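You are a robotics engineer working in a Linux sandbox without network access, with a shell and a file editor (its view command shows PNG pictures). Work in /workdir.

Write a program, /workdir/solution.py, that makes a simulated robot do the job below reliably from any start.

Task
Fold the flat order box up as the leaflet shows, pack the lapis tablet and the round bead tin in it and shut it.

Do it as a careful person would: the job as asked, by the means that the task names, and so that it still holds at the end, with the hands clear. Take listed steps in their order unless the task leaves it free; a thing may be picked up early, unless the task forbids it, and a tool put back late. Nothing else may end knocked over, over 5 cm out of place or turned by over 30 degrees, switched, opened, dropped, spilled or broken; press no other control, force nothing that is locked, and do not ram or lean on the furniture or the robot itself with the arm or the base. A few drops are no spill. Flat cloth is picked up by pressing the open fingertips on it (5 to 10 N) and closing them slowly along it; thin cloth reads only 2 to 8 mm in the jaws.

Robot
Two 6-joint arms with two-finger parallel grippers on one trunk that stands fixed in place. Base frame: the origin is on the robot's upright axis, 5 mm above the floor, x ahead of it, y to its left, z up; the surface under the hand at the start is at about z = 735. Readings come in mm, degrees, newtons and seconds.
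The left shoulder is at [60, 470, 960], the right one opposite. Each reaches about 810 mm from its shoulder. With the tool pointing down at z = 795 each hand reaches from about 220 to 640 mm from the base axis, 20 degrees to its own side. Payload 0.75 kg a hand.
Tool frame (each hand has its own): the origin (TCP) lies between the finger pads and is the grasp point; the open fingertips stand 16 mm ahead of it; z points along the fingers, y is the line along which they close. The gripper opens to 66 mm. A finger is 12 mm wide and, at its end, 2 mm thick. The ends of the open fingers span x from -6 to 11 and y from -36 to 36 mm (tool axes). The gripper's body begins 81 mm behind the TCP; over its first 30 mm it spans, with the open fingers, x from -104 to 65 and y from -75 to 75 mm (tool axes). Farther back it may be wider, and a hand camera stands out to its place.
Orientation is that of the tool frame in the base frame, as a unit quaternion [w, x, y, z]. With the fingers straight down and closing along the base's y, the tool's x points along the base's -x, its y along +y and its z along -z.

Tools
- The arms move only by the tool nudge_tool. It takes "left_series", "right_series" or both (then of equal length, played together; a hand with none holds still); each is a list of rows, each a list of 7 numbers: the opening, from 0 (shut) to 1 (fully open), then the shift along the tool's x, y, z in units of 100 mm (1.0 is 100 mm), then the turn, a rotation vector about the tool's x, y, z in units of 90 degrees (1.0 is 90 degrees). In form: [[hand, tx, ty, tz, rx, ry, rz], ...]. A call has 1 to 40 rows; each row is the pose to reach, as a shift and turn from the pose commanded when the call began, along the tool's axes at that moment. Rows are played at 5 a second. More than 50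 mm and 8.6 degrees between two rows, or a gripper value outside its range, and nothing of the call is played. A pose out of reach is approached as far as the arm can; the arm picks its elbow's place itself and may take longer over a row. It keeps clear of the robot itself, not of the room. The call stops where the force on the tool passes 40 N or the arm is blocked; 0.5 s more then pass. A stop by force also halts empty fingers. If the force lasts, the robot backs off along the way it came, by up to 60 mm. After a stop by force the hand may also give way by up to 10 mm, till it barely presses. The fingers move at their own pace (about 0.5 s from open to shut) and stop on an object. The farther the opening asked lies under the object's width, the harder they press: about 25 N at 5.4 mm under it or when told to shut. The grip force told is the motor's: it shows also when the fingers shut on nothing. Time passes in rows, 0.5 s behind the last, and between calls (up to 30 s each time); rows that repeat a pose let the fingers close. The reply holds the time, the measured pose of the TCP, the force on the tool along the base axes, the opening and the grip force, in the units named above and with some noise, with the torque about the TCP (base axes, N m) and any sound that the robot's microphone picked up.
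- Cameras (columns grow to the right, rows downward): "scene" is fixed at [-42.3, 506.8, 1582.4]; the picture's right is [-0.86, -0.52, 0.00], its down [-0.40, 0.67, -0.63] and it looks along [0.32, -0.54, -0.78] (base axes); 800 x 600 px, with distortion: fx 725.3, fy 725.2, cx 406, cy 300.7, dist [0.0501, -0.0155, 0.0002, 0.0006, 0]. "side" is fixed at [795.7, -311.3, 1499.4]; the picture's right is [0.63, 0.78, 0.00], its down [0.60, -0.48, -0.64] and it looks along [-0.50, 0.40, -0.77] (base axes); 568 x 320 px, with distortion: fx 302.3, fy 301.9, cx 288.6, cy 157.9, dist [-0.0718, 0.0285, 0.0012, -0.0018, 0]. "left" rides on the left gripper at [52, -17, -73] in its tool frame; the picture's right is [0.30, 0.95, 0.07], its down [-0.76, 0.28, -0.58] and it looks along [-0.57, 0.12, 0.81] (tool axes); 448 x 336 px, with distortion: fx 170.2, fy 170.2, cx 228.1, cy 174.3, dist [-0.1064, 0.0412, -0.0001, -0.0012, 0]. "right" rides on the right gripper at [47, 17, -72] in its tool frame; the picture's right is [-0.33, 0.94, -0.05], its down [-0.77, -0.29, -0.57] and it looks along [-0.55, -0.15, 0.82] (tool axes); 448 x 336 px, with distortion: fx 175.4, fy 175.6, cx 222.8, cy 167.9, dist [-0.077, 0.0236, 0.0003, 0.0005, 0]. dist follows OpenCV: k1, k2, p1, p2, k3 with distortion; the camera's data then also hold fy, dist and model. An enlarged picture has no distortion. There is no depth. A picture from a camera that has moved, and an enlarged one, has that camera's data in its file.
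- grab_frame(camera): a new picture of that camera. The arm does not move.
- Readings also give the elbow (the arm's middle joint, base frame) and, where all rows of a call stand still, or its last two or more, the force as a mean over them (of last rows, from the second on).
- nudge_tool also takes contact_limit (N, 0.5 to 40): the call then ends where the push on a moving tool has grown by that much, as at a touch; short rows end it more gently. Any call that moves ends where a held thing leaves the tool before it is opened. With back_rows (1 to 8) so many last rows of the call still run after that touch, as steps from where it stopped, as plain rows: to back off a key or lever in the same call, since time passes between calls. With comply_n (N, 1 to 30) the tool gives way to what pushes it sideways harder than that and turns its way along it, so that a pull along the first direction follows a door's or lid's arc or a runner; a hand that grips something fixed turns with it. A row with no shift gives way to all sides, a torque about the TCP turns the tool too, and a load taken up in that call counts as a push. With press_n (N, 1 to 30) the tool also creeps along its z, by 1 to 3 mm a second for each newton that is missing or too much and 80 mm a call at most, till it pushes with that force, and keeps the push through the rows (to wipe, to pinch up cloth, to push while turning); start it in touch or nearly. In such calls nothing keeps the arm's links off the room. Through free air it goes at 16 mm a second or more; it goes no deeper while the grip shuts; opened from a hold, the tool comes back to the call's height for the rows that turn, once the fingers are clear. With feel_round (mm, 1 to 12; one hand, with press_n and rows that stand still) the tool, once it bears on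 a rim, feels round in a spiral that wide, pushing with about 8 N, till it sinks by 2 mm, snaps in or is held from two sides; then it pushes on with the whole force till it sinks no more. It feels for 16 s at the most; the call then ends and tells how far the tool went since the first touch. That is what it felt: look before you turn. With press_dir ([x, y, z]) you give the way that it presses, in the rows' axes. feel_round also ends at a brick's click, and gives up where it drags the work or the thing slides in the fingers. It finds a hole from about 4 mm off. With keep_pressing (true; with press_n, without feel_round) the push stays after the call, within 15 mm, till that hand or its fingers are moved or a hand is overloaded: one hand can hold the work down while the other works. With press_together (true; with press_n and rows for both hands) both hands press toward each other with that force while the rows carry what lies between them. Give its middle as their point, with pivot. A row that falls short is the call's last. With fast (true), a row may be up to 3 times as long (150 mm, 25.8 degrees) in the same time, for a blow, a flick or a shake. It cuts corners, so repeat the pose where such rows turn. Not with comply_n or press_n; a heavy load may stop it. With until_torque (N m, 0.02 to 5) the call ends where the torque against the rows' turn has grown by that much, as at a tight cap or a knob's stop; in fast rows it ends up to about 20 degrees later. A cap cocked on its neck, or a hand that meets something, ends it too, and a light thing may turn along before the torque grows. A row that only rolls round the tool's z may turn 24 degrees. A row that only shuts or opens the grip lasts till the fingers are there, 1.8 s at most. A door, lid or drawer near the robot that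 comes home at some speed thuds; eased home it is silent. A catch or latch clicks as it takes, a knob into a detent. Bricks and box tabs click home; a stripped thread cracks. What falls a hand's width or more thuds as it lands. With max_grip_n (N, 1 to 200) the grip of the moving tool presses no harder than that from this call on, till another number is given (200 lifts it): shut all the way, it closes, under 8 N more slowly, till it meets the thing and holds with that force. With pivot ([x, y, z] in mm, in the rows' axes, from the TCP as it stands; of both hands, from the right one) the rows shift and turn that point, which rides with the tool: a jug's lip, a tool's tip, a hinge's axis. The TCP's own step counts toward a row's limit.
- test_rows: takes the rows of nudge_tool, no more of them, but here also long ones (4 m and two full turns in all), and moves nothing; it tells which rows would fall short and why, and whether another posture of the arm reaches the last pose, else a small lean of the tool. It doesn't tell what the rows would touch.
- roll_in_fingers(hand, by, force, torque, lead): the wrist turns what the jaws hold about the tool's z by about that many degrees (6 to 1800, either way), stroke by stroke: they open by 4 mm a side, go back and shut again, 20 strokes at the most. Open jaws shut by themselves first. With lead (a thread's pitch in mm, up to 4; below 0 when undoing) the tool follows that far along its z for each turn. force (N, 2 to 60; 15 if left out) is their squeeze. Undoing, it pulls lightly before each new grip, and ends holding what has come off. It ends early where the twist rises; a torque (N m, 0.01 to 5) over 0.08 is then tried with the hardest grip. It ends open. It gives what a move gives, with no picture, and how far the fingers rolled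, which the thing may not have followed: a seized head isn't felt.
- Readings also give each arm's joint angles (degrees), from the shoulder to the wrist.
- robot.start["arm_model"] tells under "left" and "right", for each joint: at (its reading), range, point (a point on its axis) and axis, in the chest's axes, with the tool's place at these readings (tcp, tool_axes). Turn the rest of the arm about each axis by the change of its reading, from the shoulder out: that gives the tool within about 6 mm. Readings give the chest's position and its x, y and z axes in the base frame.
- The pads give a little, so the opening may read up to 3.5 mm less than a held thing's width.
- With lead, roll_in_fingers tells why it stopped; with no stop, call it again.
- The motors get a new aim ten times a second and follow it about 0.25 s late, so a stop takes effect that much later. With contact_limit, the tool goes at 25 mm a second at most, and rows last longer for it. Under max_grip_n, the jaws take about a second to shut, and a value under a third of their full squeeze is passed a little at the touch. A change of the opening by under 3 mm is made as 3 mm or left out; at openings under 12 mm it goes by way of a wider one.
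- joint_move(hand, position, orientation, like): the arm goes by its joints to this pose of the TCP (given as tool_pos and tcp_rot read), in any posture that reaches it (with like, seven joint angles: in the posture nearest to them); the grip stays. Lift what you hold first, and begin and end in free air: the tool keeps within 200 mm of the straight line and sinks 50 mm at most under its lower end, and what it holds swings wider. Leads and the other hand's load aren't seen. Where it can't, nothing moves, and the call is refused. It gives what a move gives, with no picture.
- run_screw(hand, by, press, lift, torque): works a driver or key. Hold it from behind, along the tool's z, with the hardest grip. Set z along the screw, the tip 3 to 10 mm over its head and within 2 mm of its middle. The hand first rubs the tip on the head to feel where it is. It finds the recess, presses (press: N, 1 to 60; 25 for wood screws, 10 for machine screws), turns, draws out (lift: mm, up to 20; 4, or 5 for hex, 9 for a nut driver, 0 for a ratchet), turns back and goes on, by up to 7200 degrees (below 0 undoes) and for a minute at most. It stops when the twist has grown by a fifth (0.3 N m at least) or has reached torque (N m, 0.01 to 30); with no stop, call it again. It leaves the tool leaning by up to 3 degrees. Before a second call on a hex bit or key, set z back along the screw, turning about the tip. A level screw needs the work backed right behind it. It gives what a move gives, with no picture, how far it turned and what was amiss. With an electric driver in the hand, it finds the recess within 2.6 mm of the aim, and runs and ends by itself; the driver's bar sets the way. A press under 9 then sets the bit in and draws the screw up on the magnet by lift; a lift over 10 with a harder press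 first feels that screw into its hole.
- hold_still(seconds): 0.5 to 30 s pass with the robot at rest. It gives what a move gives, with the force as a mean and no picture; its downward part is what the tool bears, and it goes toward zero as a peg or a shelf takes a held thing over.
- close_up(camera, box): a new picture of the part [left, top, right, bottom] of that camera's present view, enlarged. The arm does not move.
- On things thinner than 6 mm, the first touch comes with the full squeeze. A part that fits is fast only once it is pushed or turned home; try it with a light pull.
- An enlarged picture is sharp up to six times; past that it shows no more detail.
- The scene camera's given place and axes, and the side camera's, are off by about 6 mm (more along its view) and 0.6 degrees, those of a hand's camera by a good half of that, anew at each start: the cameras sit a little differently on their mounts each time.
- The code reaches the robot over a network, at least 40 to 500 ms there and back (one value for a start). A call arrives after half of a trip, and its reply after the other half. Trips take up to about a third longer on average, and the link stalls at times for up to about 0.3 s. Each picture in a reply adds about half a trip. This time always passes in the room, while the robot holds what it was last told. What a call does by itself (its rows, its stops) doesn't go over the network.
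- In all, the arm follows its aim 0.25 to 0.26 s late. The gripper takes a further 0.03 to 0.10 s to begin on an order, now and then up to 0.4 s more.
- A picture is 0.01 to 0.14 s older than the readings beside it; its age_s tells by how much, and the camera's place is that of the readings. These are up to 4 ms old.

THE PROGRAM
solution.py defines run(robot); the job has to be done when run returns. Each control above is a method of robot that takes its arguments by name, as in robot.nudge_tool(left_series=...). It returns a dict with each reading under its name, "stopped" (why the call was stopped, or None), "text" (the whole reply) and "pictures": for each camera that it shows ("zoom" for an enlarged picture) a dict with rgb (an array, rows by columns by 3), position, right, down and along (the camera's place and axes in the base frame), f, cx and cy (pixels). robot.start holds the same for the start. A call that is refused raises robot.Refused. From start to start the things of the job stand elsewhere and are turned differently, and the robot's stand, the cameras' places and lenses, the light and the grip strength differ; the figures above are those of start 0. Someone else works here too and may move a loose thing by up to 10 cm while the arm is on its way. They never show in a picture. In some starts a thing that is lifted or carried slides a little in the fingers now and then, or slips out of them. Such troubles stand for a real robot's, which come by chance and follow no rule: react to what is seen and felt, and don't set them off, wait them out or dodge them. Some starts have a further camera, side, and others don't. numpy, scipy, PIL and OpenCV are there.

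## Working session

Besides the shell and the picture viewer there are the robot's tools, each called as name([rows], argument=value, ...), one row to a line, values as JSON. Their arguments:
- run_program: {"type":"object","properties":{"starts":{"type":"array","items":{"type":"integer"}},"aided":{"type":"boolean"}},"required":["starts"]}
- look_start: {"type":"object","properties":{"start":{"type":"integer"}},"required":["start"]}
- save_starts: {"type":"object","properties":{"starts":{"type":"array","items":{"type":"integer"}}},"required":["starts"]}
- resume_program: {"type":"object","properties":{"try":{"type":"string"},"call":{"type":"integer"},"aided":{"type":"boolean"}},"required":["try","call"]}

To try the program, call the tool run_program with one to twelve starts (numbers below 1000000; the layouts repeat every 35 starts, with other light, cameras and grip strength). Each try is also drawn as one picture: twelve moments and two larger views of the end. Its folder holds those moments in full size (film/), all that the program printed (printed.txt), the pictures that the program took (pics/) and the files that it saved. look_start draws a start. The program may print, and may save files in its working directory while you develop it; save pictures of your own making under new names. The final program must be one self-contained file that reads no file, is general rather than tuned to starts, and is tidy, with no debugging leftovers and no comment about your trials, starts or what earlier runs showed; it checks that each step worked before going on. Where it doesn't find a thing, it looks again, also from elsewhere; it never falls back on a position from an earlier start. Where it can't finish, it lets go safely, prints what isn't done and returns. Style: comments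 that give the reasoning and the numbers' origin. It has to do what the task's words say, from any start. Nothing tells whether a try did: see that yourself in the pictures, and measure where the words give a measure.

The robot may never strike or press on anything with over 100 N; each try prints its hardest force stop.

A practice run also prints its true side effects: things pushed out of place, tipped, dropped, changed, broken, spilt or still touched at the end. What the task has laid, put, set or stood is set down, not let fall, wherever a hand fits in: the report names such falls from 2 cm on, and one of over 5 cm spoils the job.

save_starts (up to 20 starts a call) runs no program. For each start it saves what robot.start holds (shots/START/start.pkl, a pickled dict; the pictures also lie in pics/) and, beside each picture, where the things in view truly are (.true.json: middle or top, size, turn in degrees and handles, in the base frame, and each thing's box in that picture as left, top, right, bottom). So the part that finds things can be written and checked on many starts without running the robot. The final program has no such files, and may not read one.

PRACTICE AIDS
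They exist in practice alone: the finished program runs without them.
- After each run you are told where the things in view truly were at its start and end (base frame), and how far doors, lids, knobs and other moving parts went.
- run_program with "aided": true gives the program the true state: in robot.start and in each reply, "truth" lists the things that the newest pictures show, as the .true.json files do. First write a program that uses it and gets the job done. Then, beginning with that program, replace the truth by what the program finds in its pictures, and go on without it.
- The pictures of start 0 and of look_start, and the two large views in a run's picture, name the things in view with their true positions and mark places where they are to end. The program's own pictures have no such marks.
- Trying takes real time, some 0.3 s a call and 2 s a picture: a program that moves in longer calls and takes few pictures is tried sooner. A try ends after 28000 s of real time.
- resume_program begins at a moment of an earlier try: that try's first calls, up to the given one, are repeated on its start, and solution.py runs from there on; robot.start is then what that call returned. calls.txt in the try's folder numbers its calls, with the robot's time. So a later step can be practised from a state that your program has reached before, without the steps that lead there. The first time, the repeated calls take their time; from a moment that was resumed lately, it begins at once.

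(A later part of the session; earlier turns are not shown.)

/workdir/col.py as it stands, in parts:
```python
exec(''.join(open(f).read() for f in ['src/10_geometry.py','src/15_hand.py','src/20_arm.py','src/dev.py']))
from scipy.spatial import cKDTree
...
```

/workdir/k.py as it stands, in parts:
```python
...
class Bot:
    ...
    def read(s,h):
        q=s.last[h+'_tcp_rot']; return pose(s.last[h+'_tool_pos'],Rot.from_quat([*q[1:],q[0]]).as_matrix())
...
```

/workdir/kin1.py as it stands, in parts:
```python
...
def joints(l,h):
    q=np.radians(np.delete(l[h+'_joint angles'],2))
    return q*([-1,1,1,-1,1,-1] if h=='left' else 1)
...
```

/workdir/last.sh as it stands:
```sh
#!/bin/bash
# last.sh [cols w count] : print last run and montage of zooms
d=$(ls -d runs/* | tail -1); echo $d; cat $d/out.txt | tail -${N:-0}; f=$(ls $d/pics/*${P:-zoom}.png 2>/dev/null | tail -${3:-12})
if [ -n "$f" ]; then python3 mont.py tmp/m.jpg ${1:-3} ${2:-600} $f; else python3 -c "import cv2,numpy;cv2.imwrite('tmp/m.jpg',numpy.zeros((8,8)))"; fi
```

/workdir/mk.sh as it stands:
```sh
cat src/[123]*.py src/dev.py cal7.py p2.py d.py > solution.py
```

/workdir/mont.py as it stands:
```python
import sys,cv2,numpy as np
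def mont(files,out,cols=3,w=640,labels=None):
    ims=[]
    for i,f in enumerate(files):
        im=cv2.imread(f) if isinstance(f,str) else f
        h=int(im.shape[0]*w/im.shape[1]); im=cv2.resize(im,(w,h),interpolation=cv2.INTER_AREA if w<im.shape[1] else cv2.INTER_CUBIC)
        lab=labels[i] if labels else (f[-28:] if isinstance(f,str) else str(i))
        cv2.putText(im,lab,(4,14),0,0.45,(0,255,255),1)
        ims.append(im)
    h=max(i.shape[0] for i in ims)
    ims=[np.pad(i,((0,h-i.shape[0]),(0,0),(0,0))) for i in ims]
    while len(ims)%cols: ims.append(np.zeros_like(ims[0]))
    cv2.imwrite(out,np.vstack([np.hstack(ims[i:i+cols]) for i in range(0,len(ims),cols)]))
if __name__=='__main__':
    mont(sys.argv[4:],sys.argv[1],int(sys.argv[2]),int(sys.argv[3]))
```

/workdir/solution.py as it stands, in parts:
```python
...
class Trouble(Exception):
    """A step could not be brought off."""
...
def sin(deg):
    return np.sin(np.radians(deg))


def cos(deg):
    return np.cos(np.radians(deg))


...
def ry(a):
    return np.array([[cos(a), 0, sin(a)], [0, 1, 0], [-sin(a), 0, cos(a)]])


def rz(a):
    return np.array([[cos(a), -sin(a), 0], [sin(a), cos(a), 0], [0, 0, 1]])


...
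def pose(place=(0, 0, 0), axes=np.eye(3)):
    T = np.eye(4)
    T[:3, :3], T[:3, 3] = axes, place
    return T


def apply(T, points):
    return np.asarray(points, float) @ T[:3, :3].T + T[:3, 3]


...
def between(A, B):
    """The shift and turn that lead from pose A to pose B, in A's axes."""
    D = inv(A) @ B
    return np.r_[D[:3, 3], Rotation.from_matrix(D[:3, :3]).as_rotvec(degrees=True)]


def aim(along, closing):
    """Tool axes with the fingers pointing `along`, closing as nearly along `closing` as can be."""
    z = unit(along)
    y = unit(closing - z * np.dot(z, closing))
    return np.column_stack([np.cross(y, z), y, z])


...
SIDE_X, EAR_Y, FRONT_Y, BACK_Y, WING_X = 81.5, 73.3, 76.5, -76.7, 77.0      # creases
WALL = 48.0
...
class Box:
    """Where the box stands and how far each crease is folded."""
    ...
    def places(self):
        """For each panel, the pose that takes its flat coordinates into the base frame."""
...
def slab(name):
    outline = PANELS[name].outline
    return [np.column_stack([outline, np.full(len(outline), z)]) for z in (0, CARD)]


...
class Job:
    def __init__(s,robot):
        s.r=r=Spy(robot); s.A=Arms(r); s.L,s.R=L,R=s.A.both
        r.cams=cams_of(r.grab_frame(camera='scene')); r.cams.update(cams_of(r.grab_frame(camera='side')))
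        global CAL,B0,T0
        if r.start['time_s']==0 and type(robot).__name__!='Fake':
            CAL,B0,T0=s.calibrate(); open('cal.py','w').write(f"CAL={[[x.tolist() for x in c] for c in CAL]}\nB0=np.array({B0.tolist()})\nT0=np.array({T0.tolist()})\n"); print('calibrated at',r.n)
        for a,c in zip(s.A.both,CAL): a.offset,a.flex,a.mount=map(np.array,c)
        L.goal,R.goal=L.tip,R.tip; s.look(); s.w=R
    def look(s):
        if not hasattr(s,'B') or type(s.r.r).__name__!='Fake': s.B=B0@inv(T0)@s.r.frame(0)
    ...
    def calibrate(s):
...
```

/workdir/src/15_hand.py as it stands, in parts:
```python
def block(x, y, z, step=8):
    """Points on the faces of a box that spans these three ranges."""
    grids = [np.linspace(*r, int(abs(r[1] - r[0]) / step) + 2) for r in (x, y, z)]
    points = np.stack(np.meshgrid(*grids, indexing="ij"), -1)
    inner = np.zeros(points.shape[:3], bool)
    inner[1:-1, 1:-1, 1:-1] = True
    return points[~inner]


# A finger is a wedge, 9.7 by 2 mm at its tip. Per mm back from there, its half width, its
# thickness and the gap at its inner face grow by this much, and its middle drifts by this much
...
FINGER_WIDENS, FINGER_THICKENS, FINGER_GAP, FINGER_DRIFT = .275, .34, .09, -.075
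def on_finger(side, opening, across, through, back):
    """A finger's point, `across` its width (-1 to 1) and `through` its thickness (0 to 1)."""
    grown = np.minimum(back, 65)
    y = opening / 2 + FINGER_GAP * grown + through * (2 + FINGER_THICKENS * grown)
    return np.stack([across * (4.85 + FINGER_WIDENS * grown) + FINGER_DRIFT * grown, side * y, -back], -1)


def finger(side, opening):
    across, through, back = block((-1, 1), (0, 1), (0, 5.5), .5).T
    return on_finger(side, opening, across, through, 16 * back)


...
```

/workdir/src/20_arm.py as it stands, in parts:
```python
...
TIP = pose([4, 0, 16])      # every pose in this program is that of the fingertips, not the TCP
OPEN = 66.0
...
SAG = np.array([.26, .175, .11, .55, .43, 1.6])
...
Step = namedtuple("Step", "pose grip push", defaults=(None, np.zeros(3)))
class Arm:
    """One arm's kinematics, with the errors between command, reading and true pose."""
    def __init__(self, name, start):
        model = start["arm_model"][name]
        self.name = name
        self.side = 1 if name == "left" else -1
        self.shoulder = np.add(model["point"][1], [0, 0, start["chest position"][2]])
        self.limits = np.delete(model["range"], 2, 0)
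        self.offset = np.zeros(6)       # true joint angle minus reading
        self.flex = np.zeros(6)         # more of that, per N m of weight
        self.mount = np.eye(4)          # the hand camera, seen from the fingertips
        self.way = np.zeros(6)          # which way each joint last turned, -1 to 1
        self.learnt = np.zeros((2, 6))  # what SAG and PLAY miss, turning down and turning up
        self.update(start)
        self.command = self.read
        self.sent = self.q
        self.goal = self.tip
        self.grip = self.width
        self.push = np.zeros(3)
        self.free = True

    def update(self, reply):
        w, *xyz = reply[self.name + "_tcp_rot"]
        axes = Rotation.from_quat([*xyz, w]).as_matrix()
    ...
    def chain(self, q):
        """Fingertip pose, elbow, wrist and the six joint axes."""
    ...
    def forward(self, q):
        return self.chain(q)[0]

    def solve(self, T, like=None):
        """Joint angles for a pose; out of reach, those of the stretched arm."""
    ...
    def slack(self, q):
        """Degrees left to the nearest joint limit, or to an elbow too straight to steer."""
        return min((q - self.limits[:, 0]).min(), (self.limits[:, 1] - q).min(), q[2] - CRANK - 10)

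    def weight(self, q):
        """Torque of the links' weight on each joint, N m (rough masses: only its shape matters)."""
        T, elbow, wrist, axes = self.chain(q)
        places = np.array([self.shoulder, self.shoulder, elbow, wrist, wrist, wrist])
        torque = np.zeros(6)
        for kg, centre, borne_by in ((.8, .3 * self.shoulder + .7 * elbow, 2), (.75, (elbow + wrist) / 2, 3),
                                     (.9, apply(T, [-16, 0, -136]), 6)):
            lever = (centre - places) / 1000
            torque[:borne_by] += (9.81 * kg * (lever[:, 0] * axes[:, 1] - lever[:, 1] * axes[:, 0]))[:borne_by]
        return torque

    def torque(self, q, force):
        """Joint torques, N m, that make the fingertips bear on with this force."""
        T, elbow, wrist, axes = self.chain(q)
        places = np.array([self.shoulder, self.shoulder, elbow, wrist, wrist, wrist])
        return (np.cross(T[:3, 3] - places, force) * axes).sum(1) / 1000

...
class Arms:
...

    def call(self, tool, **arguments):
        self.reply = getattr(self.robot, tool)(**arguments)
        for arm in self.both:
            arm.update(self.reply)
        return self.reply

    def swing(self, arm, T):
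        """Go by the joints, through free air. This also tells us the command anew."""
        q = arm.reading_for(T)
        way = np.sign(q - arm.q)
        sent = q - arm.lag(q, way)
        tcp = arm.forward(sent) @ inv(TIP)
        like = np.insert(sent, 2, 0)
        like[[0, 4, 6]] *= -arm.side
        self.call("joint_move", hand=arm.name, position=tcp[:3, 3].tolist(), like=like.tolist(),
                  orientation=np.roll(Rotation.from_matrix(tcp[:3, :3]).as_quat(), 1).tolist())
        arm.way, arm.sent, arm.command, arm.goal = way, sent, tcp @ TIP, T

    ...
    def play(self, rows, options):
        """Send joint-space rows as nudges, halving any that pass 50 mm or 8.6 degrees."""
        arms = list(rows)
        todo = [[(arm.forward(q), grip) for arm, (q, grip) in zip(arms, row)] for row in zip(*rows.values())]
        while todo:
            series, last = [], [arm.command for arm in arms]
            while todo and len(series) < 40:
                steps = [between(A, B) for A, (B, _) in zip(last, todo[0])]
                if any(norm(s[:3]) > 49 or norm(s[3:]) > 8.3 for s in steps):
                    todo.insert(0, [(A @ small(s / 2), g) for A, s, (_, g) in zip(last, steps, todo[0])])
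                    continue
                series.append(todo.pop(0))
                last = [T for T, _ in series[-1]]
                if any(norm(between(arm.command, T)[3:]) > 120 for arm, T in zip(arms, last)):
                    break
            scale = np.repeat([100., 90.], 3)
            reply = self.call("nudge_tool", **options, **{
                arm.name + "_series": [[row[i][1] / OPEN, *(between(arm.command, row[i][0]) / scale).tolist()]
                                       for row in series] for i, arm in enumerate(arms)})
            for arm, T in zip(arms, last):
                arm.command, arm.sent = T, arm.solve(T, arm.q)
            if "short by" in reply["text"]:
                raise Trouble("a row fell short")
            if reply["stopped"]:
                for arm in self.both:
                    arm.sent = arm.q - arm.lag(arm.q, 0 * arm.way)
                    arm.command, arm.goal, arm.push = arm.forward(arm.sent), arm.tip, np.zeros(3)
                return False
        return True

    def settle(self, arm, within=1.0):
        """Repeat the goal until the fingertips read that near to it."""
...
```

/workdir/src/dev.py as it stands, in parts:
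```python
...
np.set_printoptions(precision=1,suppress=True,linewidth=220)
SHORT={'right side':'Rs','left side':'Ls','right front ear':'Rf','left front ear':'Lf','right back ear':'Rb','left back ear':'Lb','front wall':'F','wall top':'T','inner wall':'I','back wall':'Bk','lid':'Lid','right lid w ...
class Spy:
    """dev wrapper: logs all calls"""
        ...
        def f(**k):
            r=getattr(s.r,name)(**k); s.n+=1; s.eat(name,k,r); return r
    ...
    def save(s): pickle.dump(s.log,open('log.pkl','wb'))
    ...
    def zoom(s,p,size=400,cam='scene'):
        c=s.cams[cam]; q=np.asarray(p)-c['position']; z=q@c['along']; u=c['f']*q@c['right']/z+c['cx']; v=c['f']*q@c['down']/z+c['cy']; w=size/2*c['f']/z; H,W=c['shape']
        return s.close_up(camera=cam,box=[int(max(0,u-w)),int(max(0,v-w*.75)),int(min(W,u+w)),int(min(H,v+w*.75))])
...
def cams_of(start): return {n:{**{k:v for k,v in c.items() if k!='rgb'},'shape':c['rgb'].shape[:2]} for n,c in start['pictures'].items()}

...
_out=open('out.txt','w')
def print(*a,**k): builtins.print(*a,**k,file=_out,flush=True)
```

View /workdir/tmp/m.jpg

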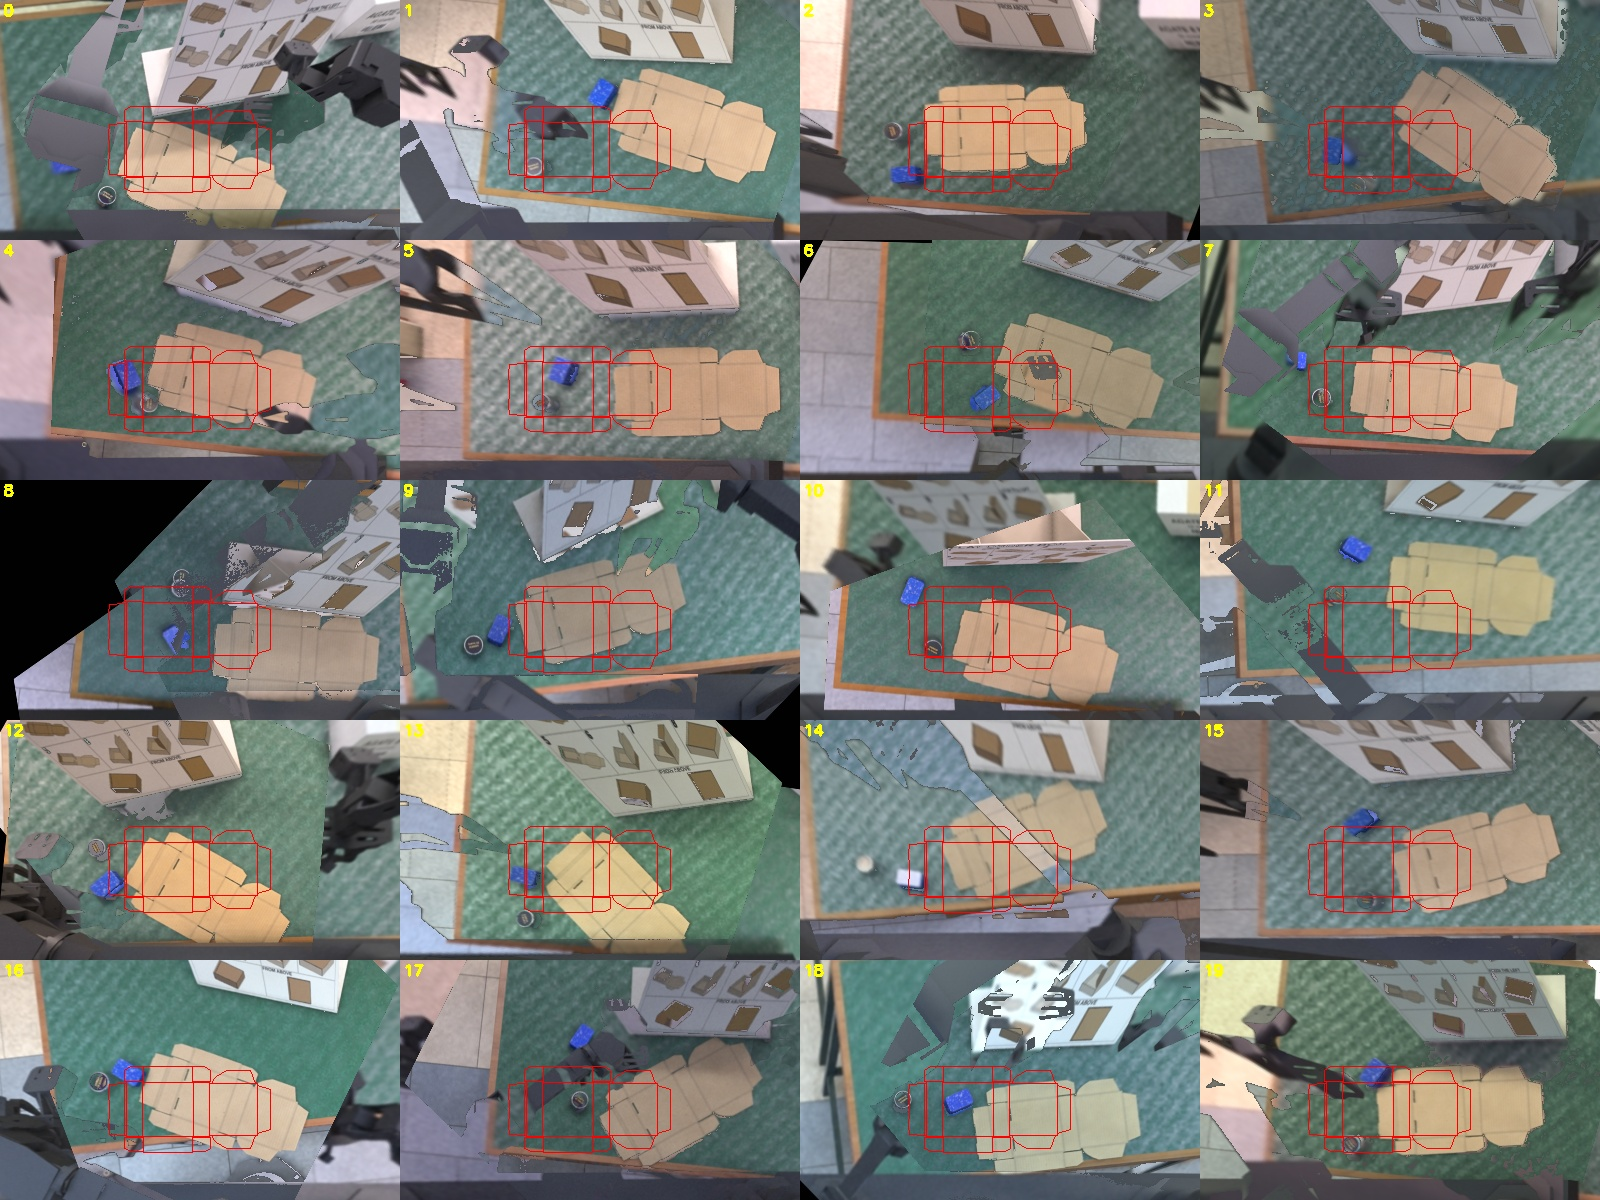

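```bash
cd /workdir && mkdir -p old && cp p2.py d.py src/15_hand.py old/ && python3 - <<'E'
import re
s=open('src/15_hand.py').read()
a=s.index('def block'); b=s.index('# A finger is a wedge'); c=s.index('def finger(side')
open('src/devhand.py','w').write(s[a:b]+s[c:])
s='# ---------------------------------------------------------------- the hands\n\n'+s[b:c]+'''def balls(xs, ys, zs, radius):
    return [(x, y, z, radius) for x in xs for y in ys for z in zs]


# The rest of a hand as balls that cover it, from the fingertips (measured in pictures of it).
HAND_BODY = np.array(balls((-29, -4, 21), range(-69, 70, 23), [-96], 12)     # the fingers' rail
                     + balls((-22, -4), (-15, 15), [-124], 26)               # motor
                     + balls([-4], [0], (-165, -205), 34)                    # wrist
                     + balls((-97, -70), (-11, 11), [-131], 25)              # housing on the back
                     + balls((30, 50), (-17, 17), [-100], 15))               # camera


def finger_balls(opening):
    back = np.array([8, 22, 42, 64])
    return np.vstack([np.column_stack([on_finger(side, opening, 0, .5, back), 4 + FINGER_WIDENS * back])
                      for side in (1, -1)])


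'''
open('src/15_hand.py','w').write(s)
s=open('src/20_arm.py').read()
s=s.replace('''    def weight(self, q):''','''    def body(self, q, opening):
        """Balls (x, y, z, radius) that cover the fingers, the rest of the hand and the forearm."""
        T, elbow, wrist, _ = self.chain(q)
        hand = np.vstack([finger_balls(opening), HAND_BODY])
        forearm = np.linspace([*wrist, 36], [*elbow, 42], 7)
        return np.vstack([np.column_stack([apply(T, hand[:, :3]), hand[:, 3]]), forearm])

    def weight(self, q):''')
s=s.replace('''        self.free = True

''','''        self.free = True
        self.in_step = False            # whether `command` is known, or only guessed from the reading

''')
s=s.replace("arm.way, arm.sent, arm.command, arm.goal = way, sent, tcp @ TIP, T","arm.way, arm.sent, arm.command, arm.goal, arm.in_step = way, sent, tcp @ TIP, T, True")
s=s.replace('''arm.tip, np.zeros(3)
                return False''','''arm.tip, np.zeros(3)
                    arm.in_step = False
                return False''')
s=s.replace('''    def call(self, tool''','''    def other(self, arm):
        return self.left if arm is self.right else self.right

    def call(self, tool''')
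open('src/20_arm.py','w').write(s)
E
cat > src/40_room.py <<'E'
# ---------------------------------------------------------------- keeping clear

DECK_FRONT, DECK_TOP = 173, 842     # the robot's own deck, between its shoulders
AMPLE = 20                          # mm of clearance beyond which more is no better


class Room:
    """What the arms have to keep clear of."""

    def __init__(self, table):
        self.table = table

    def clearance(self, body):
        x, y, z, radius = body.T
        deck = np.hypot(np.maximum(x - DECK_FRONT, 0), np.maximum(z - DECK_TOP, 0))
        deck += np.minimum(np.maximum(x - DECK_FRONT, z - DECK_TOP), 0)
        # The table's height is known best, so less room is needed there; the fingers may touch it.
        return min((deck - radius).min(), 2 * (z - radius - self.table)[8:].min())

    def margin(self, arm, T, opening, other=None):
        """Room to spare, in mm, for an arm at this pose beside the other one's body. A degree to
        a joint's limit, or to the straight wrist that cannot be steered, counts as 2 mm."""
        q = arm.solve(T)
        body = arm.body(q, opening)
        spare = min(AMPLE, 2 * (arm.slack(q) - 6), 2 * (q[4] - 10), self.clearance(body))
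        if other is not None:
            gaps = norm(body[:, None, :3] - other[:, :3], axis=2) - body[:, None, 3] - other[:, 3]
            spare = min(spare, gaps.min())
        return spare


def raised(T, by):
    return pose(Z * by) @ T


def slanted(arm, lean, tilt=0.0, turn=0.0):
    """A hand that leans back toward its own side, tilts its top along x, and closes along x."""
    return rz(turn) @ ry(tilt) @ aim([0, -arm.side * sin(lean), -cos(lean)], arm.side * X)


class Mover(Arms):
    """Takes the hands from one piece of work to the next."""

    def __init__(self, robot, room):
        super().__init__(robot)
        self.room = room

    def margin(self, arm, steps):
        other = self.other(arm)
        body = other.body(other.solve(other.tip), other.width)
        return min(self.room.margin(arm, step.pose, arm.grip if step.grip is None else step.grip, body)
                   for step in steps)

    def roomiest(self, arm, paths):
        """Of several ways to do a thing, the first one that has the most room."""
        path = max(paths, key=lambda steps: self.margin(arm, steps))
        if self.margin(arm, path) < -4:
            raise Trouble(f"the {arm.name} hand has no room")
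        return path

    def over(self, arm, T, height):
        lowest = (arm.body(arm.solve(T), OPEN) @ [0, 0, 1, -1]).min()
        return raised(T, max(0, self.room.table + height - lowest))

    def lift(self, arm, height):
        """Let go of any push and rise until all of the hand is that high over the table."""
        T = self.over(arm, arm.goal, height)
        if T[2, 3] > arm.goal[2, 3] + 3 or arm.push.any():
            self.move({arm: [arm.goal, T]}, 160)
        if not arm.in_step:
            self.swing(arm, raised(T, 10))

    def travel(self, arm, step, height):
        """Rise, cross over by the joints, clear of the other arm, and come down onto `step`."""
        self.lift(arm, height)
        first, last = arm.solve(arm.goal), arm.solve(self.over(arm, step.pose, height))
        grip = arm.grip if step.grip is None else step.grip

        def by_way_of(*stops):
            return [Step(arm.forward(q), grip) for a, b in zip(stops, stops[1:])
                    for q in np.linspace(a, b, int(abs(b - a).max() / 7) + 2)[1:]]

        def back(q, out, up):
            return arm.solve(pose([0, arm.side * out, up]) @ arm.forward(q))

        def spare(steps):
            dip = max(self.over(arm, s.pose, height)[2, 3] - s.pose[2, 3] for s in steps)
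            return min(self.margin(arm, steps), AMPLE + 10 - 2 * dip)

        routes = [by_way_of(first, last)] + [by_way_of(first, back(first, *by), back(last, *by), last)
                                             for by in ((40, 20), (90, 40), (150, 60), (0, 80))]
        route = max(routes, key=spare)
        if spare(route) < -4:
            raise Trouble(f"the {arm.name} hand has no way through")
        if not (self.move({arm: route}, 200) and self.move({arm: step}, 140)):
            raise Trouble(f"the {arm.name} hand met something on its way")
        self.settle(arm)


E
cat > src/50_job.py <<'E'
# ---------------------------------------------------------------- the job

Item = namedtuple("Item", "frame size")     # frame: middle of its underside, x along its length


class Job:
    def __init__(self, robot):
        self.robot = robot
        self.room = Room(735)
        self.arms = Mover(robot, self.room)
        self.left, self.right = self.arms.both

    # ------------------------------------------------------------ moving about the box

    def at(self, point, axes, grip=None, finger=0, push=(0, 0, 0)):
        """A step told in the box's frame, for the middle between the fingertips or for one of them."""
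        frame = self.box.frame
        return Step(frame @ pose(point, axes) @ pose([0, -finger * (grip or 0) / 2, 0]), grip, frame[:3, :3] @ push)

    def go(self, arm, path, speed=60, rest=0):
        return self.arms.move({arm: path}, speed, free=False, rest=rest)

    def headroom(self):
        top = max(apply(T, slab(name)[1])[:, 2].max() for name, T in self.box.places().items())
        return max(top - self.room.table, 20) + 25

    def approach(self, arm, step):
        self.arms.travel(arm, step, self.headroom())

    def park(self, arm):
        self.approach(arm, Step(pose([320, arm.side * 340, self.room.table + 150], slanted(arm, 15))))

    def hold(self, arm, y, lean, z=0.0, x=0.0):
        """Pin the card to the table with both fingertips."""
        axes, point = slanted(arm, lean), np.array([x, y, z + 2 + 5 * sin(lean)])
        self.approach(arm, self.at(point + 9 * Z, axes, 60))
        self.go(arm, [self.at(point, axes), self.at(point, axes, push=-35 * Z)], 40)

    def drag(self, arm, frame):
        """Slide the box that this hand pins to another place."""
        self.go(arm, Step(frame @ inv(self.box.frame) @ arm.goal, push=-22 * Z), 60)
        self.box.frame = frame
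        self.look()

    # ------------------------------------------------------------ the tablet and the tin

    def grasps(self, item):
        """Ways to take an item across its width, told in its frame: upright ones first."""
        turns = range(0, 360, 30) if item.size[0] == item.size[1] else (0, 180)
        return [pose(Z * (3 + 5 * sin(abs(lean))), rz(turn) @ ry(lean) @ aim(-Z, Y)) @ pose(Z * abs(lean) / 45)
                for lean in (0, 15, -15, 30, -30, 42, -42) for turn in turns]

    def carry(self, arm, item, places):
        """Take an item to the first of these places that suits."""
        wide = min(OPEN, item.size[1] + 14)
        take, put = self.arms.roomiest(arm, [[Step(item.frame @ grasp, OPEN), Step(place @ grasp, wide)]
                                             for grasp in self.grasps(item) for place in places])
        self.approach(arm, take._replace(pose=raised(take.pose, 24)))
        self.go(arm, [take, take._replace(grip=item.size[1] - 9)], 40, rest=3)
        self.arms.travel(arm, Step(raised(put.pose, 8)), self.headroom() + 10)
        self.go(arm, [Step(put.pose, push=-3 * Z)], 30, rest=1)
        self.go(arm, put, rest=2)

    # ------------------------------------------------------------ folding

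    def crack(self):
        pair = {self.right: 1, self.left: -1}

        def step(arm, x, z, tilt, push=0, down=0):
            k = pair[arm]
            return self.at([k * x, -30 + 4 * k, z + 2.9], slanted(arm, 36, -k * tilt), OPEN, -1, [-k * push, 0, -down])

        def both(*steps, speed=30):
            self.arms.move({arm: [step(arm, *s) for s in steps] for arm in pair}, speed, free=False)

        for arm in pair:
            self.approach(arm, step(arm, 134, 10, -5))
        both((134, 4, -5), (134, -1, -5, 0, 3), speed=20)
        self.go(self.right, step(self.right, 123, -1, -5, 3, 3), 20)
        self.look()
        both((129, -1, -5, 10, 3), (129, 0, -5, 31, 1))
        for lifts in (((8, 0, 0), (13, 5, 1), (16, 8, 3)), ((22, 8, 7), (28, 8, 11))):
            both(*[(SIDE_X + np.sqrt(WALL ** 2 - z * z), z, tilt, 30, down) for z, tilt, down in lifts])
        both((125, 20, 0), (136, 10, -5), speed=40)
        self.look()

    def side(self, k):
        arm = self.right
        lean = 27 if k > 0 else 10

        def step(x, z, push=0, grip=OPEN):
            return self.at([k * x, -25 if k > 0 else -60, z + 4.85 * sin(lean)], slanted(arm, lean, 15 * k), grip, -k, -k * push * X)

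        def arc(a, depth, push):
            edge = np.array([SIDE_X + WALL * cos(a) + 1.5 * sin(a), 1.5 + WALL * sin(a) - 1.5 * cos(a)])
            return step(*edge - depth * np.array([cos(max(a, 70)), sin(max(a, 70))]), push, OPEN - a / 3)

        self.approach(arm, step(135, 8))
        self.go(arm, [step(134, 1), step(128, 1), step(128, 1, 8)], 20)
        self.go(arm, [arc(20, 8, 8), arc(35, 11, 7)], 30)
        self.go(arm, [arc(a, 12, 7) for a in (50, 70, 90, 105, 120, 133, 143)], 60, rest=30)
        self.go(arm, [arc(a, 10, 0) for a in (110, 85, 65)] + [step(105, 70, 0, 50)], 80)
        self.look()

    def ear(self, arm, k, top):
        e = arm.side

        def sweep(lean, tilt):
            def step(x, y, grip, z=33):
                return self.at([k * (88 - x), e * (EAR_Y + y), z], slanted(arm, lean, tilt), grip, -k * e)

            return ([step(-22, 40, 5)] + [step(38 * sin(a) - 2, 38 * cos(a) + 3, 38 * sin(a) + 22) for a in range(0, 151, 15)]
                    + [step(top + 2, -36, top), step(25, -36, 45)])

        path = self.arms.roomiest(arm, [sweep(lean, tilt) for tilt in (0, -8, 8) for lean in (20, 12, 28)])
        self.approach(arm, path[0])
        self.go(arm, path[1:-2])
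        self.go(arm, path[-2], 30, rest=2)
        self.go(arm, path[-1])
        self.arms.lift(arm, 80)
        self.look()

    def front(self):
        arm = self.left

        def step(y, z, lean, grip, finger, push=(0, 0)):
            return self.at([0, y, z], aim([0, -sin(lean), -cos(lean)], Y), grip, finger, [0, -push[0], -push[1]])

        def arc(a, r, push=0):
            return step(FRONT_Y + r * cos(a), 1.5 + r * sin(a), 45, 60, 1, (push * cos(a), push * sin(a)))

        def roll(b, r=33):
            y, z = (np.array([FRONT_Y, 49.6]) + 6.8 * np.array([-sin(b / 2), cos(b / 2)])
                    + r * np.array([-sin(b), cos(b)]) + 1.5 * np.array([cos(b), sin(b)]))
            lean, force = np.interp(b, [0, 90, 135, 170], [45, 25, 10, 0]), np.interp(b, [0, 90, 180], [6, 10, 0])
            return step(y, z, lean, max(0, (78.5 - y) / cos(lean)), -1, (max(0, force * cos(b)), force * sin(b)))

        self.approach(arm, step(184, 10, 45, 60, 1))
        self.go(arm, [step(184, 4, 45, 60, 1), step(184, 0, 45, 60, 1, (0, 3))], 20)
        self.go(arm, [step(176, 0, 45, 60, 1, (3, 3)), step(177, 1, 45, 60, 1, (12, 1))], 20)
        self.go(arm, [arc(6, 100, 12), arc(12, 100, 12)], 20)
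        self.go(arm, [arc(18, 99, 11)], 20)
        self.go(arm, [arc(12, 102), arc(8, 110), step(186, 0, 45, 60, 1, (0, 2))], 30)
        self.go(arm, [step(175, 1, 45, 60, 1, (0, 1)), arc(3, 85)], 30)
        self.go(arm, [arc(20, 60), arc(50, 42), arc(75, 38), arc(95, 38)], 60)
        self.go(arm, [arc(60, 40), arc(35, 60), arc(35, 125), step(165, 45, 45, 0, -1)], 100)
        self.go(arm, [step(FRONT_Y + 75 * cos(a), 1.5 + 75 * sin(a), 45, 0, -1) for a in (45, 60, 75)]
                + [roll(0, 30), roll(20), roll(45)])
        self.go(arm, [roll(68), roll(90)], 50)
        self.go(arm, [roll(112), roll(135)], 40)
        self.go(arm, [roll(150), roll(165), roll(180)], 40)
        self.go(arm, roll(180)._replace(grip=0), rest=3)
        self.go(arm, step(55, 17, 0, 30, -1), rest=3)
        self.look()


E
cat > p2.py <<'E'
import sys,traceback
LONG={n.replace('right','near').replace('left','far').replace('lid wing','wing').replace('lid flap','flap'):k for n,k in SHORT.items()}
class Dev(Job):
    def __init__(s,robot):
        s.r=r=Spy(robot); Job.__init__(s,r); s.A=A=s.arms; s.L,s.R=L,R=A.both; s.fake=type(robot).__name__=='Fake'; s.film=(); r.joints=[]
        r.cams=cams_of(r.grab_frame(camera='scene')); r.cams.update(cams_of(r.grab_frame(camera='side')))
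        global CAL,B0,T0
        if r.start['time_s']==0 and not s.fake:
            CAL,B0,T0=s.calibrate(); open('cal.py','w').write(f"CAL={[[x.tolist() for x in c] for c in CAL]}\nB0=np.array({B0.tolist()})\nT0=np.array({T0.tolist()})\n"); print('calibrated at',r.n)
        for a,c in zip(A.both,CAL): a.offset,a.flex,a.mount=map(np.array,c)
        s.room.table=B0[2,3]; L.goal,R.goal=L.tip,R.tip; s.look()
        move=A.move
        def spy(paths,*a,**k):
            ok=move(paths,*a,**k); f=sys._getframe(1)
            r.joints+=[(a.name,a.q,a.sent,a.force,a.push,a.in_step) for a in A.both]
            if k.get('free',True): return ok
            while f.f_code.co_name in('go','both'): f=f.f_back
            s.show(f.f_code.co_name,paths,f.f_code.co_name in s.film); return ok
        A.move=spy
    def truth(s): return Box(B0@inv(T0)@s.r.frame(0),{'floor':0,**{n:s.r.T[k]['now'] for n,k in LONG.items()}})
    def look(s):
        if not hasattr(s,'box') or not s.fake: s.box=s.truth()
    def item(s,n):
        t=s.r.T[n]; return Item(B0@inv(T0)@pose([*t['centre'][:2],0],rz(t['yaw'])),t['size'])
    def show(s,t,arms=(),pic=0,at=(0,0,30),size=380):
        r=s.r; b=s.truth(); old=getattr(s,'old',{}); s.old=b.angles
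        if s.fake: print(t,'| margin',[round(s.A.margin(a,[Step(a.goal)])) for a in arms]); return
        print(r.n,t,between(s.box.frame,b.frame)[[0,1,5]].round().astype(int),'t%d'%r.T['B'].get('tilt',0),*[f'{LONG[n]}{a:.0f}' for n,a in b.angles.items() if abs(a-old.get(n,0))>.6],
            *[f"|{a.name[0]} {(inv(b.frame)@a.tip)[:3,3]} e{(s.box.frame[:3,:3].T@(a.tip-a.goal)[:3,3]).round().astype(int)} w{a.width:.0f} F{a.force.round().astype(int)}" for a in arms])
        if pic: r.zoom(apply(b.frame,getattr(s,'focus',at)),size,'side' if pic==2 else 'scene'); r.grab_frame(camera='side')
E
sed -n '/def calibrate/,/return \[(a.offset/p' old/p2.py >> p2.py
cat >> p2.py <<'E'
def run(robot):
    j=Dev(robot)
    try: steps(j,j.L,j.R)
    except Exception: print(*[l for l in traceback.format_exc().split('\n') if '^^' not in l][-8:],sep='\n')
    finally: j.r.save(); pickle.dump(j.r.joints,open('joints.pkl','wb'))
E
cat > d.py <<'E'
def steps(j,L,R):
    z=j.room.table
    j.carry(L,j.item('round bead tin'),[pose([330,330,z])])
    j.carry(L,j.item('lapis tablet'),[pose([520,320,z],rz(t)) for t in(0,90)])
    j.hold(L,-5,25); j.drag(L,pose([415,40,z])); j.park(L); j.look()
    j.crack(); j.park(R); j.hold(L,-5,38); j.side(1); j.side(-1)
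    j.ear(R,-1,10); j.ear(R,1,10); j.park(R); j.park(L); j.show('back ears',pic=1); j.hold(R,-12,32)
    j.ear(L,-1,16); j.ear(L,1,16); j.park(L); j.show('front ears',pic=1); j.film=('front',); j.focus=(0,70,30); j.front()
E
echo 'cat src/[1-9]*.py src/dev.py src/devhand.py cal7.py p2.py d.py > solution.py' > mk.sh
sed -i "s/def print(\*a,\*\*k): builtins.print(\*a,\*\*k,file=_out,flush=True)/def print(*a,sep=' '): builtins.print(__import__('re').sub(' +',' ',sep.join(map(str,a))).replace('[ ','['),file=_out,flush=True)/" src/dev.py
bash mk.sh; time python3 fake.py 16; uniq -c out.txt | cut -c1-150
```

```text
      6 carry | margin [20]
      1 hold | margin [-3]
      1 drag | margin [20]
      1  File "solution.py", line 798, in travel
      1  if not (self.move({arm: route}, 200) and self.move({arm: step}, 140)):
      1  File "solution.py", line 1042, in spy
      1  ok=move(paths,*a,**k); f=sys._getframe(1)
      1  File "solution.py", line 313, in move
      1  raise Trouble(f"the {arm.name} arm cannot reach {q.round()}")
      1 <run_path>.Trouble: the right arm cannot reach [37. 69. 34. 35. 63. -60.]
      1 
real	0m1.813s
user	0m1.465s
sys	0m0.198s
```

```bash
cd /workdir && sed -i 's/pose(\[415,40,z\])/pose([410,-25,z],rz(3))/' d.py && bash mk.sh; python3 fake.py 16; uniq -c out.txt | cut -c1-150; python3 -c "
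import pickle; print(pickle.load(open('shots/16/start.pkl','rb'))['arm_model']['left']['range'])"
```

```text
      6 carry | margin [20]
      1 hold | margin [-3]
      1 drag | margin [20]
      1 crack | margin [8, 13]
      1 crack | margin [12]
      1 crack | margin [10, 15]
      2 crack | margin [20, 20]
      1 crack | margin [9, 15]
      1 hold | margin [20]
      1  File "solution.py", line 900, in side
      1  self.approach(arm, step(135, 8))
      1  File "solution.py", line 830, in approach
      1  self.arms.travel(arm, step, self.headroom())
      1  File "solution.py", line 797, in travel
      1  raise Trouble(f"the {arm.name} hand has no way through")
      1 <run_path>.Trouble: the right hand has no way through
      1 
[[-175.0, 175.0], [-104.0, 70.0], [0.0, 0.0], [2.0, 178.0], [-175.0, 175.0], [-105.0, 126.0], [-175.0, 175.0]]
```

```bash
cd /workdir && cat > d.py <<'E'
def steps(j,L,R):
    z=j.room.table
    j.carry(L,j.item('round bead tin'),[pose([330,330,z])])
    j.carry(L,j.item('lapis tablet'),[pose([520,320,z],rz(t)) for t in(0,90)]); j.park(L)
    j.hold(R,-40,15); j.drag(R,pose([400,-110,z])); j.park(R); j.look()
    j.crack(); j.park(R); j.hold(L,-5,38); j.side(1); j.side(-1)
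    j.ear(R,-1,10); j.ear(R,1,10); j.park(R); j.park(L); j.show('back ears',pic=1); j.hold(R,-12,32); j.drag(R,pose([400,40,z]))
    j.ear(L,-1,16); j.ear(L,1,16); j.park(L); j.show('front ears',pic=1); j.film=('front',); j.focus=(0,70,30); j.front()
E
bash mk.sh; python3 fake.py 16; uniq -c out.txt | cut -c1-150 | tr '\n' ';' | tr -s ' '
```

```text
 6 carry | margin [20]; 1 hold | margin [20]; 1 drag | margin [20]; 1 crack | margin [20, 18]; 1 crack | margin [20]; 1 crack | margin [20, 17]; 1 crack | margin [20, 11]; 1 crack | margin [20, 12]; 1 crack | margin [20, 20]; 1 hold | margin [4]; 1 hands 15 [array([-10., 38., -15.]), array([-10., 41., -15.])]; 1 side | margin [18]; 1 hands 15 [array([-13., 41., -22.]), array([-7., 32., -7.])]; 1 side | margin [19]; 1 hands 8 [array([-5., 32., -0.]), array([-5., -9., 0.])]; 1 side | margin [10]; 1 hands 10 [array([-10., 31., -15.]), array([-5., 12., 0.])]; 1 side | margin [8]; 1 side | margin [14]; 1 side | margin [19]; 1 side | margin [15]; 1 side | margin [16]; 1 ear | margin [20]; 1 ear | margin [14]; 1 ear | margin [19]; 3 ear | margin [20]; 1 back ears | margin []; 1 hold | margin [20]; 1 drag | margin [20]; 1 ear | margin [20]; 1 ear | margin [14]; 4 ear | margin [20]; 1 front ears | margin []; 9 front | margin [20]; 1 hands 0 [array([-37., -77., -88.]), array([-114., -28., -112.])]; 1 front | margin [-2]; 1 hands 1 [array([-8., -77., -88.]), array([-106., 0., -112.])]; 1 front | margin [0]; 1 hands 7 [array([14., -77., -104.]), array([-83., 21., -112.])]; 1 front | margin [11]; 1 hands 15 [array([16., -35., -145.]), array([-114., 28., -112.])]; 1 front | margin [11]; 1 hands 11 [array([16., -35., -145.]), array([-114., 28., -112.])]; 1 front | margin [8];
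```

```bash
cd /workdir && sed -i 's/j.hold(R,-12,32)/j.hold(R,-88,25)/; s/j.hold(L,-5,38)/j.hold(L,3,36)/' d.py && bash mk.sh; python3 fake.py 16; uniq -c out.txt | cut -c1-150 | grep -v 'margin \[[12][0-9]'
```

```text
      1 hold | margin [5]
      1 hands 12 [array([-114., 14., -112.]), array([-37., 77., -104.])]
      1 hands 13 [array([-114., 28., -120.]), array([-37., 69., -88.])]
      1 hands 15 [array([-59., -28., -127.]), array([-114., -28., -112.])]
      1 back ears | margin []
      1 front ears | margin []
```

resume_program(try="033_start16", call=37, aided=true)

```text
start 16: the program ran to its end; ended at 158 s after 83 calls; force stops 0; side effects: none; picture: runs/034_start16/film.png
truly, at the start (base frame, mm): flat order box middle [427.0, -49.0, 750.0], turned 161.0 degrees; lapis tablet middle [497.0, 169.0, 757.0], turned -121.0 degrees; flat order box inside top [426.0, -51.0, 752.0], turned 161.0 degrees; round bead tin middle [468.0, 249.0, 758.0], turned -21.0 degrees; flat order box right front ear middle [361.0, 82.0, 750.0], turned to -0.0 degrees (shut 90.0, open 0.0); flat order box inner wall middle [478.0, 97.0, 750.0], turned to -0.0 degrees (shut 90.0, open 0.0); flat order box wall top middle [469.0, 72.0, 750.0], turned to -0.0 degrees (shut 90.0, open 0.0); flat order box front wall middle [460.0, 46.0, 750.0], turned to -0.0 degrees (shut 90.0, open 0.0); flat order box right back ear middle [294.0, -109.0, 750.0], turned to 0.0 degrees (shut 90.0, open 0.0); flat order box right side middle [327.0, -14.0, 750.0], turned to -0.0 degrees (shut 90.0, open 0.0); flat order box back wall middle [393.0, -144.0, 750.0], turned to -0.0 degrees (shut 90.0, open 0.0); flat order box right lid wing middle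 [270.0, -206.0, 750.0], turned to 0.0 degrees (shut 90.0, open 0.0); flat order box lid middle [361.0, -234.0, 750.0], turned to -0.0 degrees (shut 90.0, open 0.0); flat order box left front ear middle [560.0, 12.0, 750.0], turned to -0.0 degrees (shut 90.0, open 0.0); flat order box left back ear middle [493.0, -179.0, 750.0], turned to 0.0 degrees (shut 90.0, open 0.0); flat order box left side middle [526.0, -84.0, 750.0], turned to -0.0 degrees (shut 90.0, open 0.0)
truly, at the end (base frame, mm): flat order box middle [444.0, -105.0, 750.0], turned 157.0 degrees; lapis tablet middle [521.0, 314.0, 757.0], turned -1.0 degrees; flat order box inside top [443.0, -107.0, 752.0], turned 157.0 degrees; round bead tin middle [344.0, 326.0, 758.0], turned 0.0 degrees; flat order box right back ear middle [311.0, -159.0, 762.0], turned to 0.0 degrees (shut 90.0, open 0.0); flat order box right side middle [349.0, -66.0, 762.0], turned to 29.8 degrees (shut 90.0, open 0.0); flat order box back wall middle [405.0, -198.0, 750.0], turned to -0.0 degrees (shut 90.0, open 0.0); flat order box right lid wing middle [280.0, -253.0, 750.0], turned to -0.0 degrees (shut 90.0, open 0.0); flat order box lid flap middle [334.0, -370.0, 750.0], turned to -0.0 degrees (shut 90.0, open 0.0); flat order box right front ear middle [389.0, 29.0, 762.0], turned to -0.0 degrees (shut 90.0, open 0.0); flat order box lid middle [369.0, -287.0, 750.0], turned to 0.0 degrees (shut 90.0, open 0.0); flat order box left lid wing middle [456.0, -326.0, 750.0], turned to 0.4 degrees (shut 90.0, open 0.0); flat order box front wall middle [483.0, -12.0, 750.0], turned to 0.2 degrees (shut 90.0, open 0.0); flat order box wall top middle [493.0, 13.0, 750.0], turned to -0.0 degrees (shut 90.0, open 0.0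); flat order box left back ear middle [503.0, -238.0, 755.0], turned to 0.4 degrees (shut 90.0, open 0.0); flat order box left side middle [541.0, -146.0, 755.0], turned to 10.7 degrees (shut 90.0, open 0.0)
truly, parts that move: flat order box right front ear turns from 90 (shut) to 0 (open) degrees: -0 at the start, -0 to -0 on the way, -0 at the end; flat order box inner wall turns from 90 (shut) to 0 (open) degrees: -0 at the start, -0 to -0 on the way, -0 at the end; flat order box wall top turns from 90 (shut) to 0 (open) degrees: -0 at the start, -0 to -0 on the way, -0 at the end; flat order box front wall turns from 90 (shut) to 0 (open) degrees: -0 at the start, -0 to 0.4 on the way, 0.2 at the end; flat order box right back ear turns from 90 (shut) to 0 (open) degrees: 0 at the start, 0 to 0.1 on the way, 0 at the end; flat order box right side turns from 90 (shut) to 0 (open) degrees: -0 at the start, -0.3 to 40.7 on the way, 29.8 at the end; flat order box back wall turns from 90 (shut) to 0 (open) degrees: -0 at the start, -0 to 0.2 on the way, -0 at the end; flat order box right lid wing turns from 90 (shut) to 0 (open) degrees: 0 at the start, 0 to 0 on the way, -0 at the end
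```

```bash
cd /workdir && N=100 bash last.sh 4 400 16
```

```text
runs/034_start16
 # 0 start None taken
10 carry [0 0 0] t0 |l [-72.3 294.9 -0.9] e[-12 0 -4] w54 F[-4 1 15]
18 carry [0 0 0] t0 |l [-215.5 323. 1.5] e[-2 0 -1] w54 F[2 -1 3]
19 carry [0 0 0] t0 |l [-215.8 323.1 1.2] e[-3 0 -2] w66 F[-2 1 2]
27 carry [0 0 0] t0 |l [-8.1 228.8 -0.3] e[-2 0 -3] w51 F[-3 2 5]
35 carry [0 0 0] t0 |l [-31.1 374.2 -0.2] e[-1 -1 -3] w51 F[2 0 0]
36 carry [0 0 0] t0 |l [-31.6 375.1 -0.6] e[-2 0 -4] w66 F[0 0 0]
51 hold [0 0 0] t0 |r [0.6 -41. 4. ] e[1 -1 1] w60 F[4 6 17]
52 drag [3 -51 3] t0 |r [0.5 -56.8 3.9] e[-3 1 1] w60 F[5 7 5]
72 crack [2 1 0] t0 |r [97.1 -24.9 6. ] e[-2 3 1] w66 F[-6 -4 6] |l [-96.9 -41.5 7.7] e[6 -7 3] w66 F[-3 7 2]
73 crack [-5 -2 1] t0 |r [96.6 -24.7 5.9] e[2 1 1] w66 F[12 1 -3]
74 crack [-1 1 0] t2 |r [96.5 -25.3 11.6] e[-1 2 6] w66 F[27 -4 -3] |l [-95.9 -40.9 5.6] e[-1 -7 0] w66 F[-23 3 -4]
75 crack [-22 -7 7] t4 Rs13 Ls17 |r [95.3 -22.4 11.7] e[-19 9 -3] w66 F[20 0 -3] |l [-95. -45.7 24.4] e[-17 -30 10] w66 F[-25 8 3]
76 crack [-24 -6 6] t0 Rs41 Ls28 |r [91.6 -23.3 21.6] e[-19 6 -5] w66 F[19 0 -1] |l [-85.9 -45.6 31.1] e[-17 -26 5] w66 F[-26 5 7]
77 crack [38 4 -7] t0 Rs31 Ls11 |r [68.6 -21.2 16.7] e[0 1 1] w66 F[-8 -3 2] |l [-136.3 -59.4 18.3] e[-1 -4 3] w66 F[5 -6 -3]
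 File "solution.py", line 838, in hold
 self.approach(arm, self.at(point + 9 * Z, axes, 60))
 File "solution.py", line 830, in approach
 self.arms.travel(arm, step, self.headroom())
 File "solution.py", line 797, in travel
 raise Trouble(f"the {arm.name} hand has no way through")
<run_path>.Trouble: the left hand has no way through
[ WARN:0@0.009] global loadsave.cpp:1063 imwrite_ Unsupported depth image for selected encoder is fallbacked to CV_8U.
```

```bash
cd /workdir && tail -8 runs/034_start16/calls.txt | cut -c1-160; ls runs/034_start16/film; python3 mont.py tmp/m.jpg 2 700 $(ls runs/034_start16/film/* | tail -2); cat > an.py <<'E'
import pickle,glob,sys
exec(''.join(open(f).read() for f in sorted(glob.glob('src/[12]*.py'))))
np.set_printoptions(precision=2,suppress=True,linewidth=200)
st=pickle.load(open('shots/16/start.pkl','rb')); A={n:Arm(n,st) for n in('left','right')}
J=pickle.load(open(sys.argv[1]+'/joints.pkl','rb'))
for n,a in A.items():
    D=[j for j in J if j[0]==n and j[5]]
    e=np.array([j[1]-j[2] for j in D]); w=np.array([a.weight(j[1]) for j in D]); t=np.array([a.torque(j[1],j[3]) for j in D])
    for i in range(5):
        M=np.c_[w[:,i],t[:,i],np.ones(len(e))]; c=np.linalg.lstsq(M,e[:,i],rcond=None)[0]; print(n,i,c[:2]/SAG[i],c[2].round(2),(e[:,i]-M@c).std().round(2))
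E
python3 an.py runs/034_start16
```

```text
113 148.5 s nudge_tool
114 150.7 s nudge_tool
115 152.0 s nudge_tool
116 154.1 s nudge_tool
117 155.0 s nudge_tool
118 155.8 s nudge_tool
119 156.7 s nudge_tool
120 158.0 s nudge_tool
00_0s.png
01_12s.png
02_29s.png
03_42s.png
04_52s.png
05_69s.png
06_82s.png
07_99s.png
08_110s.png
09_123s.png
10_145s.png
11_158s.png
left 0 [0.   1.84] 0.08 0.45
left 1 [-0.11  2.6 ] 1.35 1.16
left 2 [-11.56   2.46] 4.69 0.91
left 3 [4.53 1.32] -0.05 0.46
left 4 [ 3.53 -0.11] -0.15 0.6
right 0 [0.   1.15] 0.18 0.48
right 1 [1.13 1.92] 0.13 1.05
right 2 [34.4   1.55] -11.8 0.48
right 3 [ 5.59 -0.42] 0.39 0.45
right 4 [-4.6   0.54] 0.07 0.38
```

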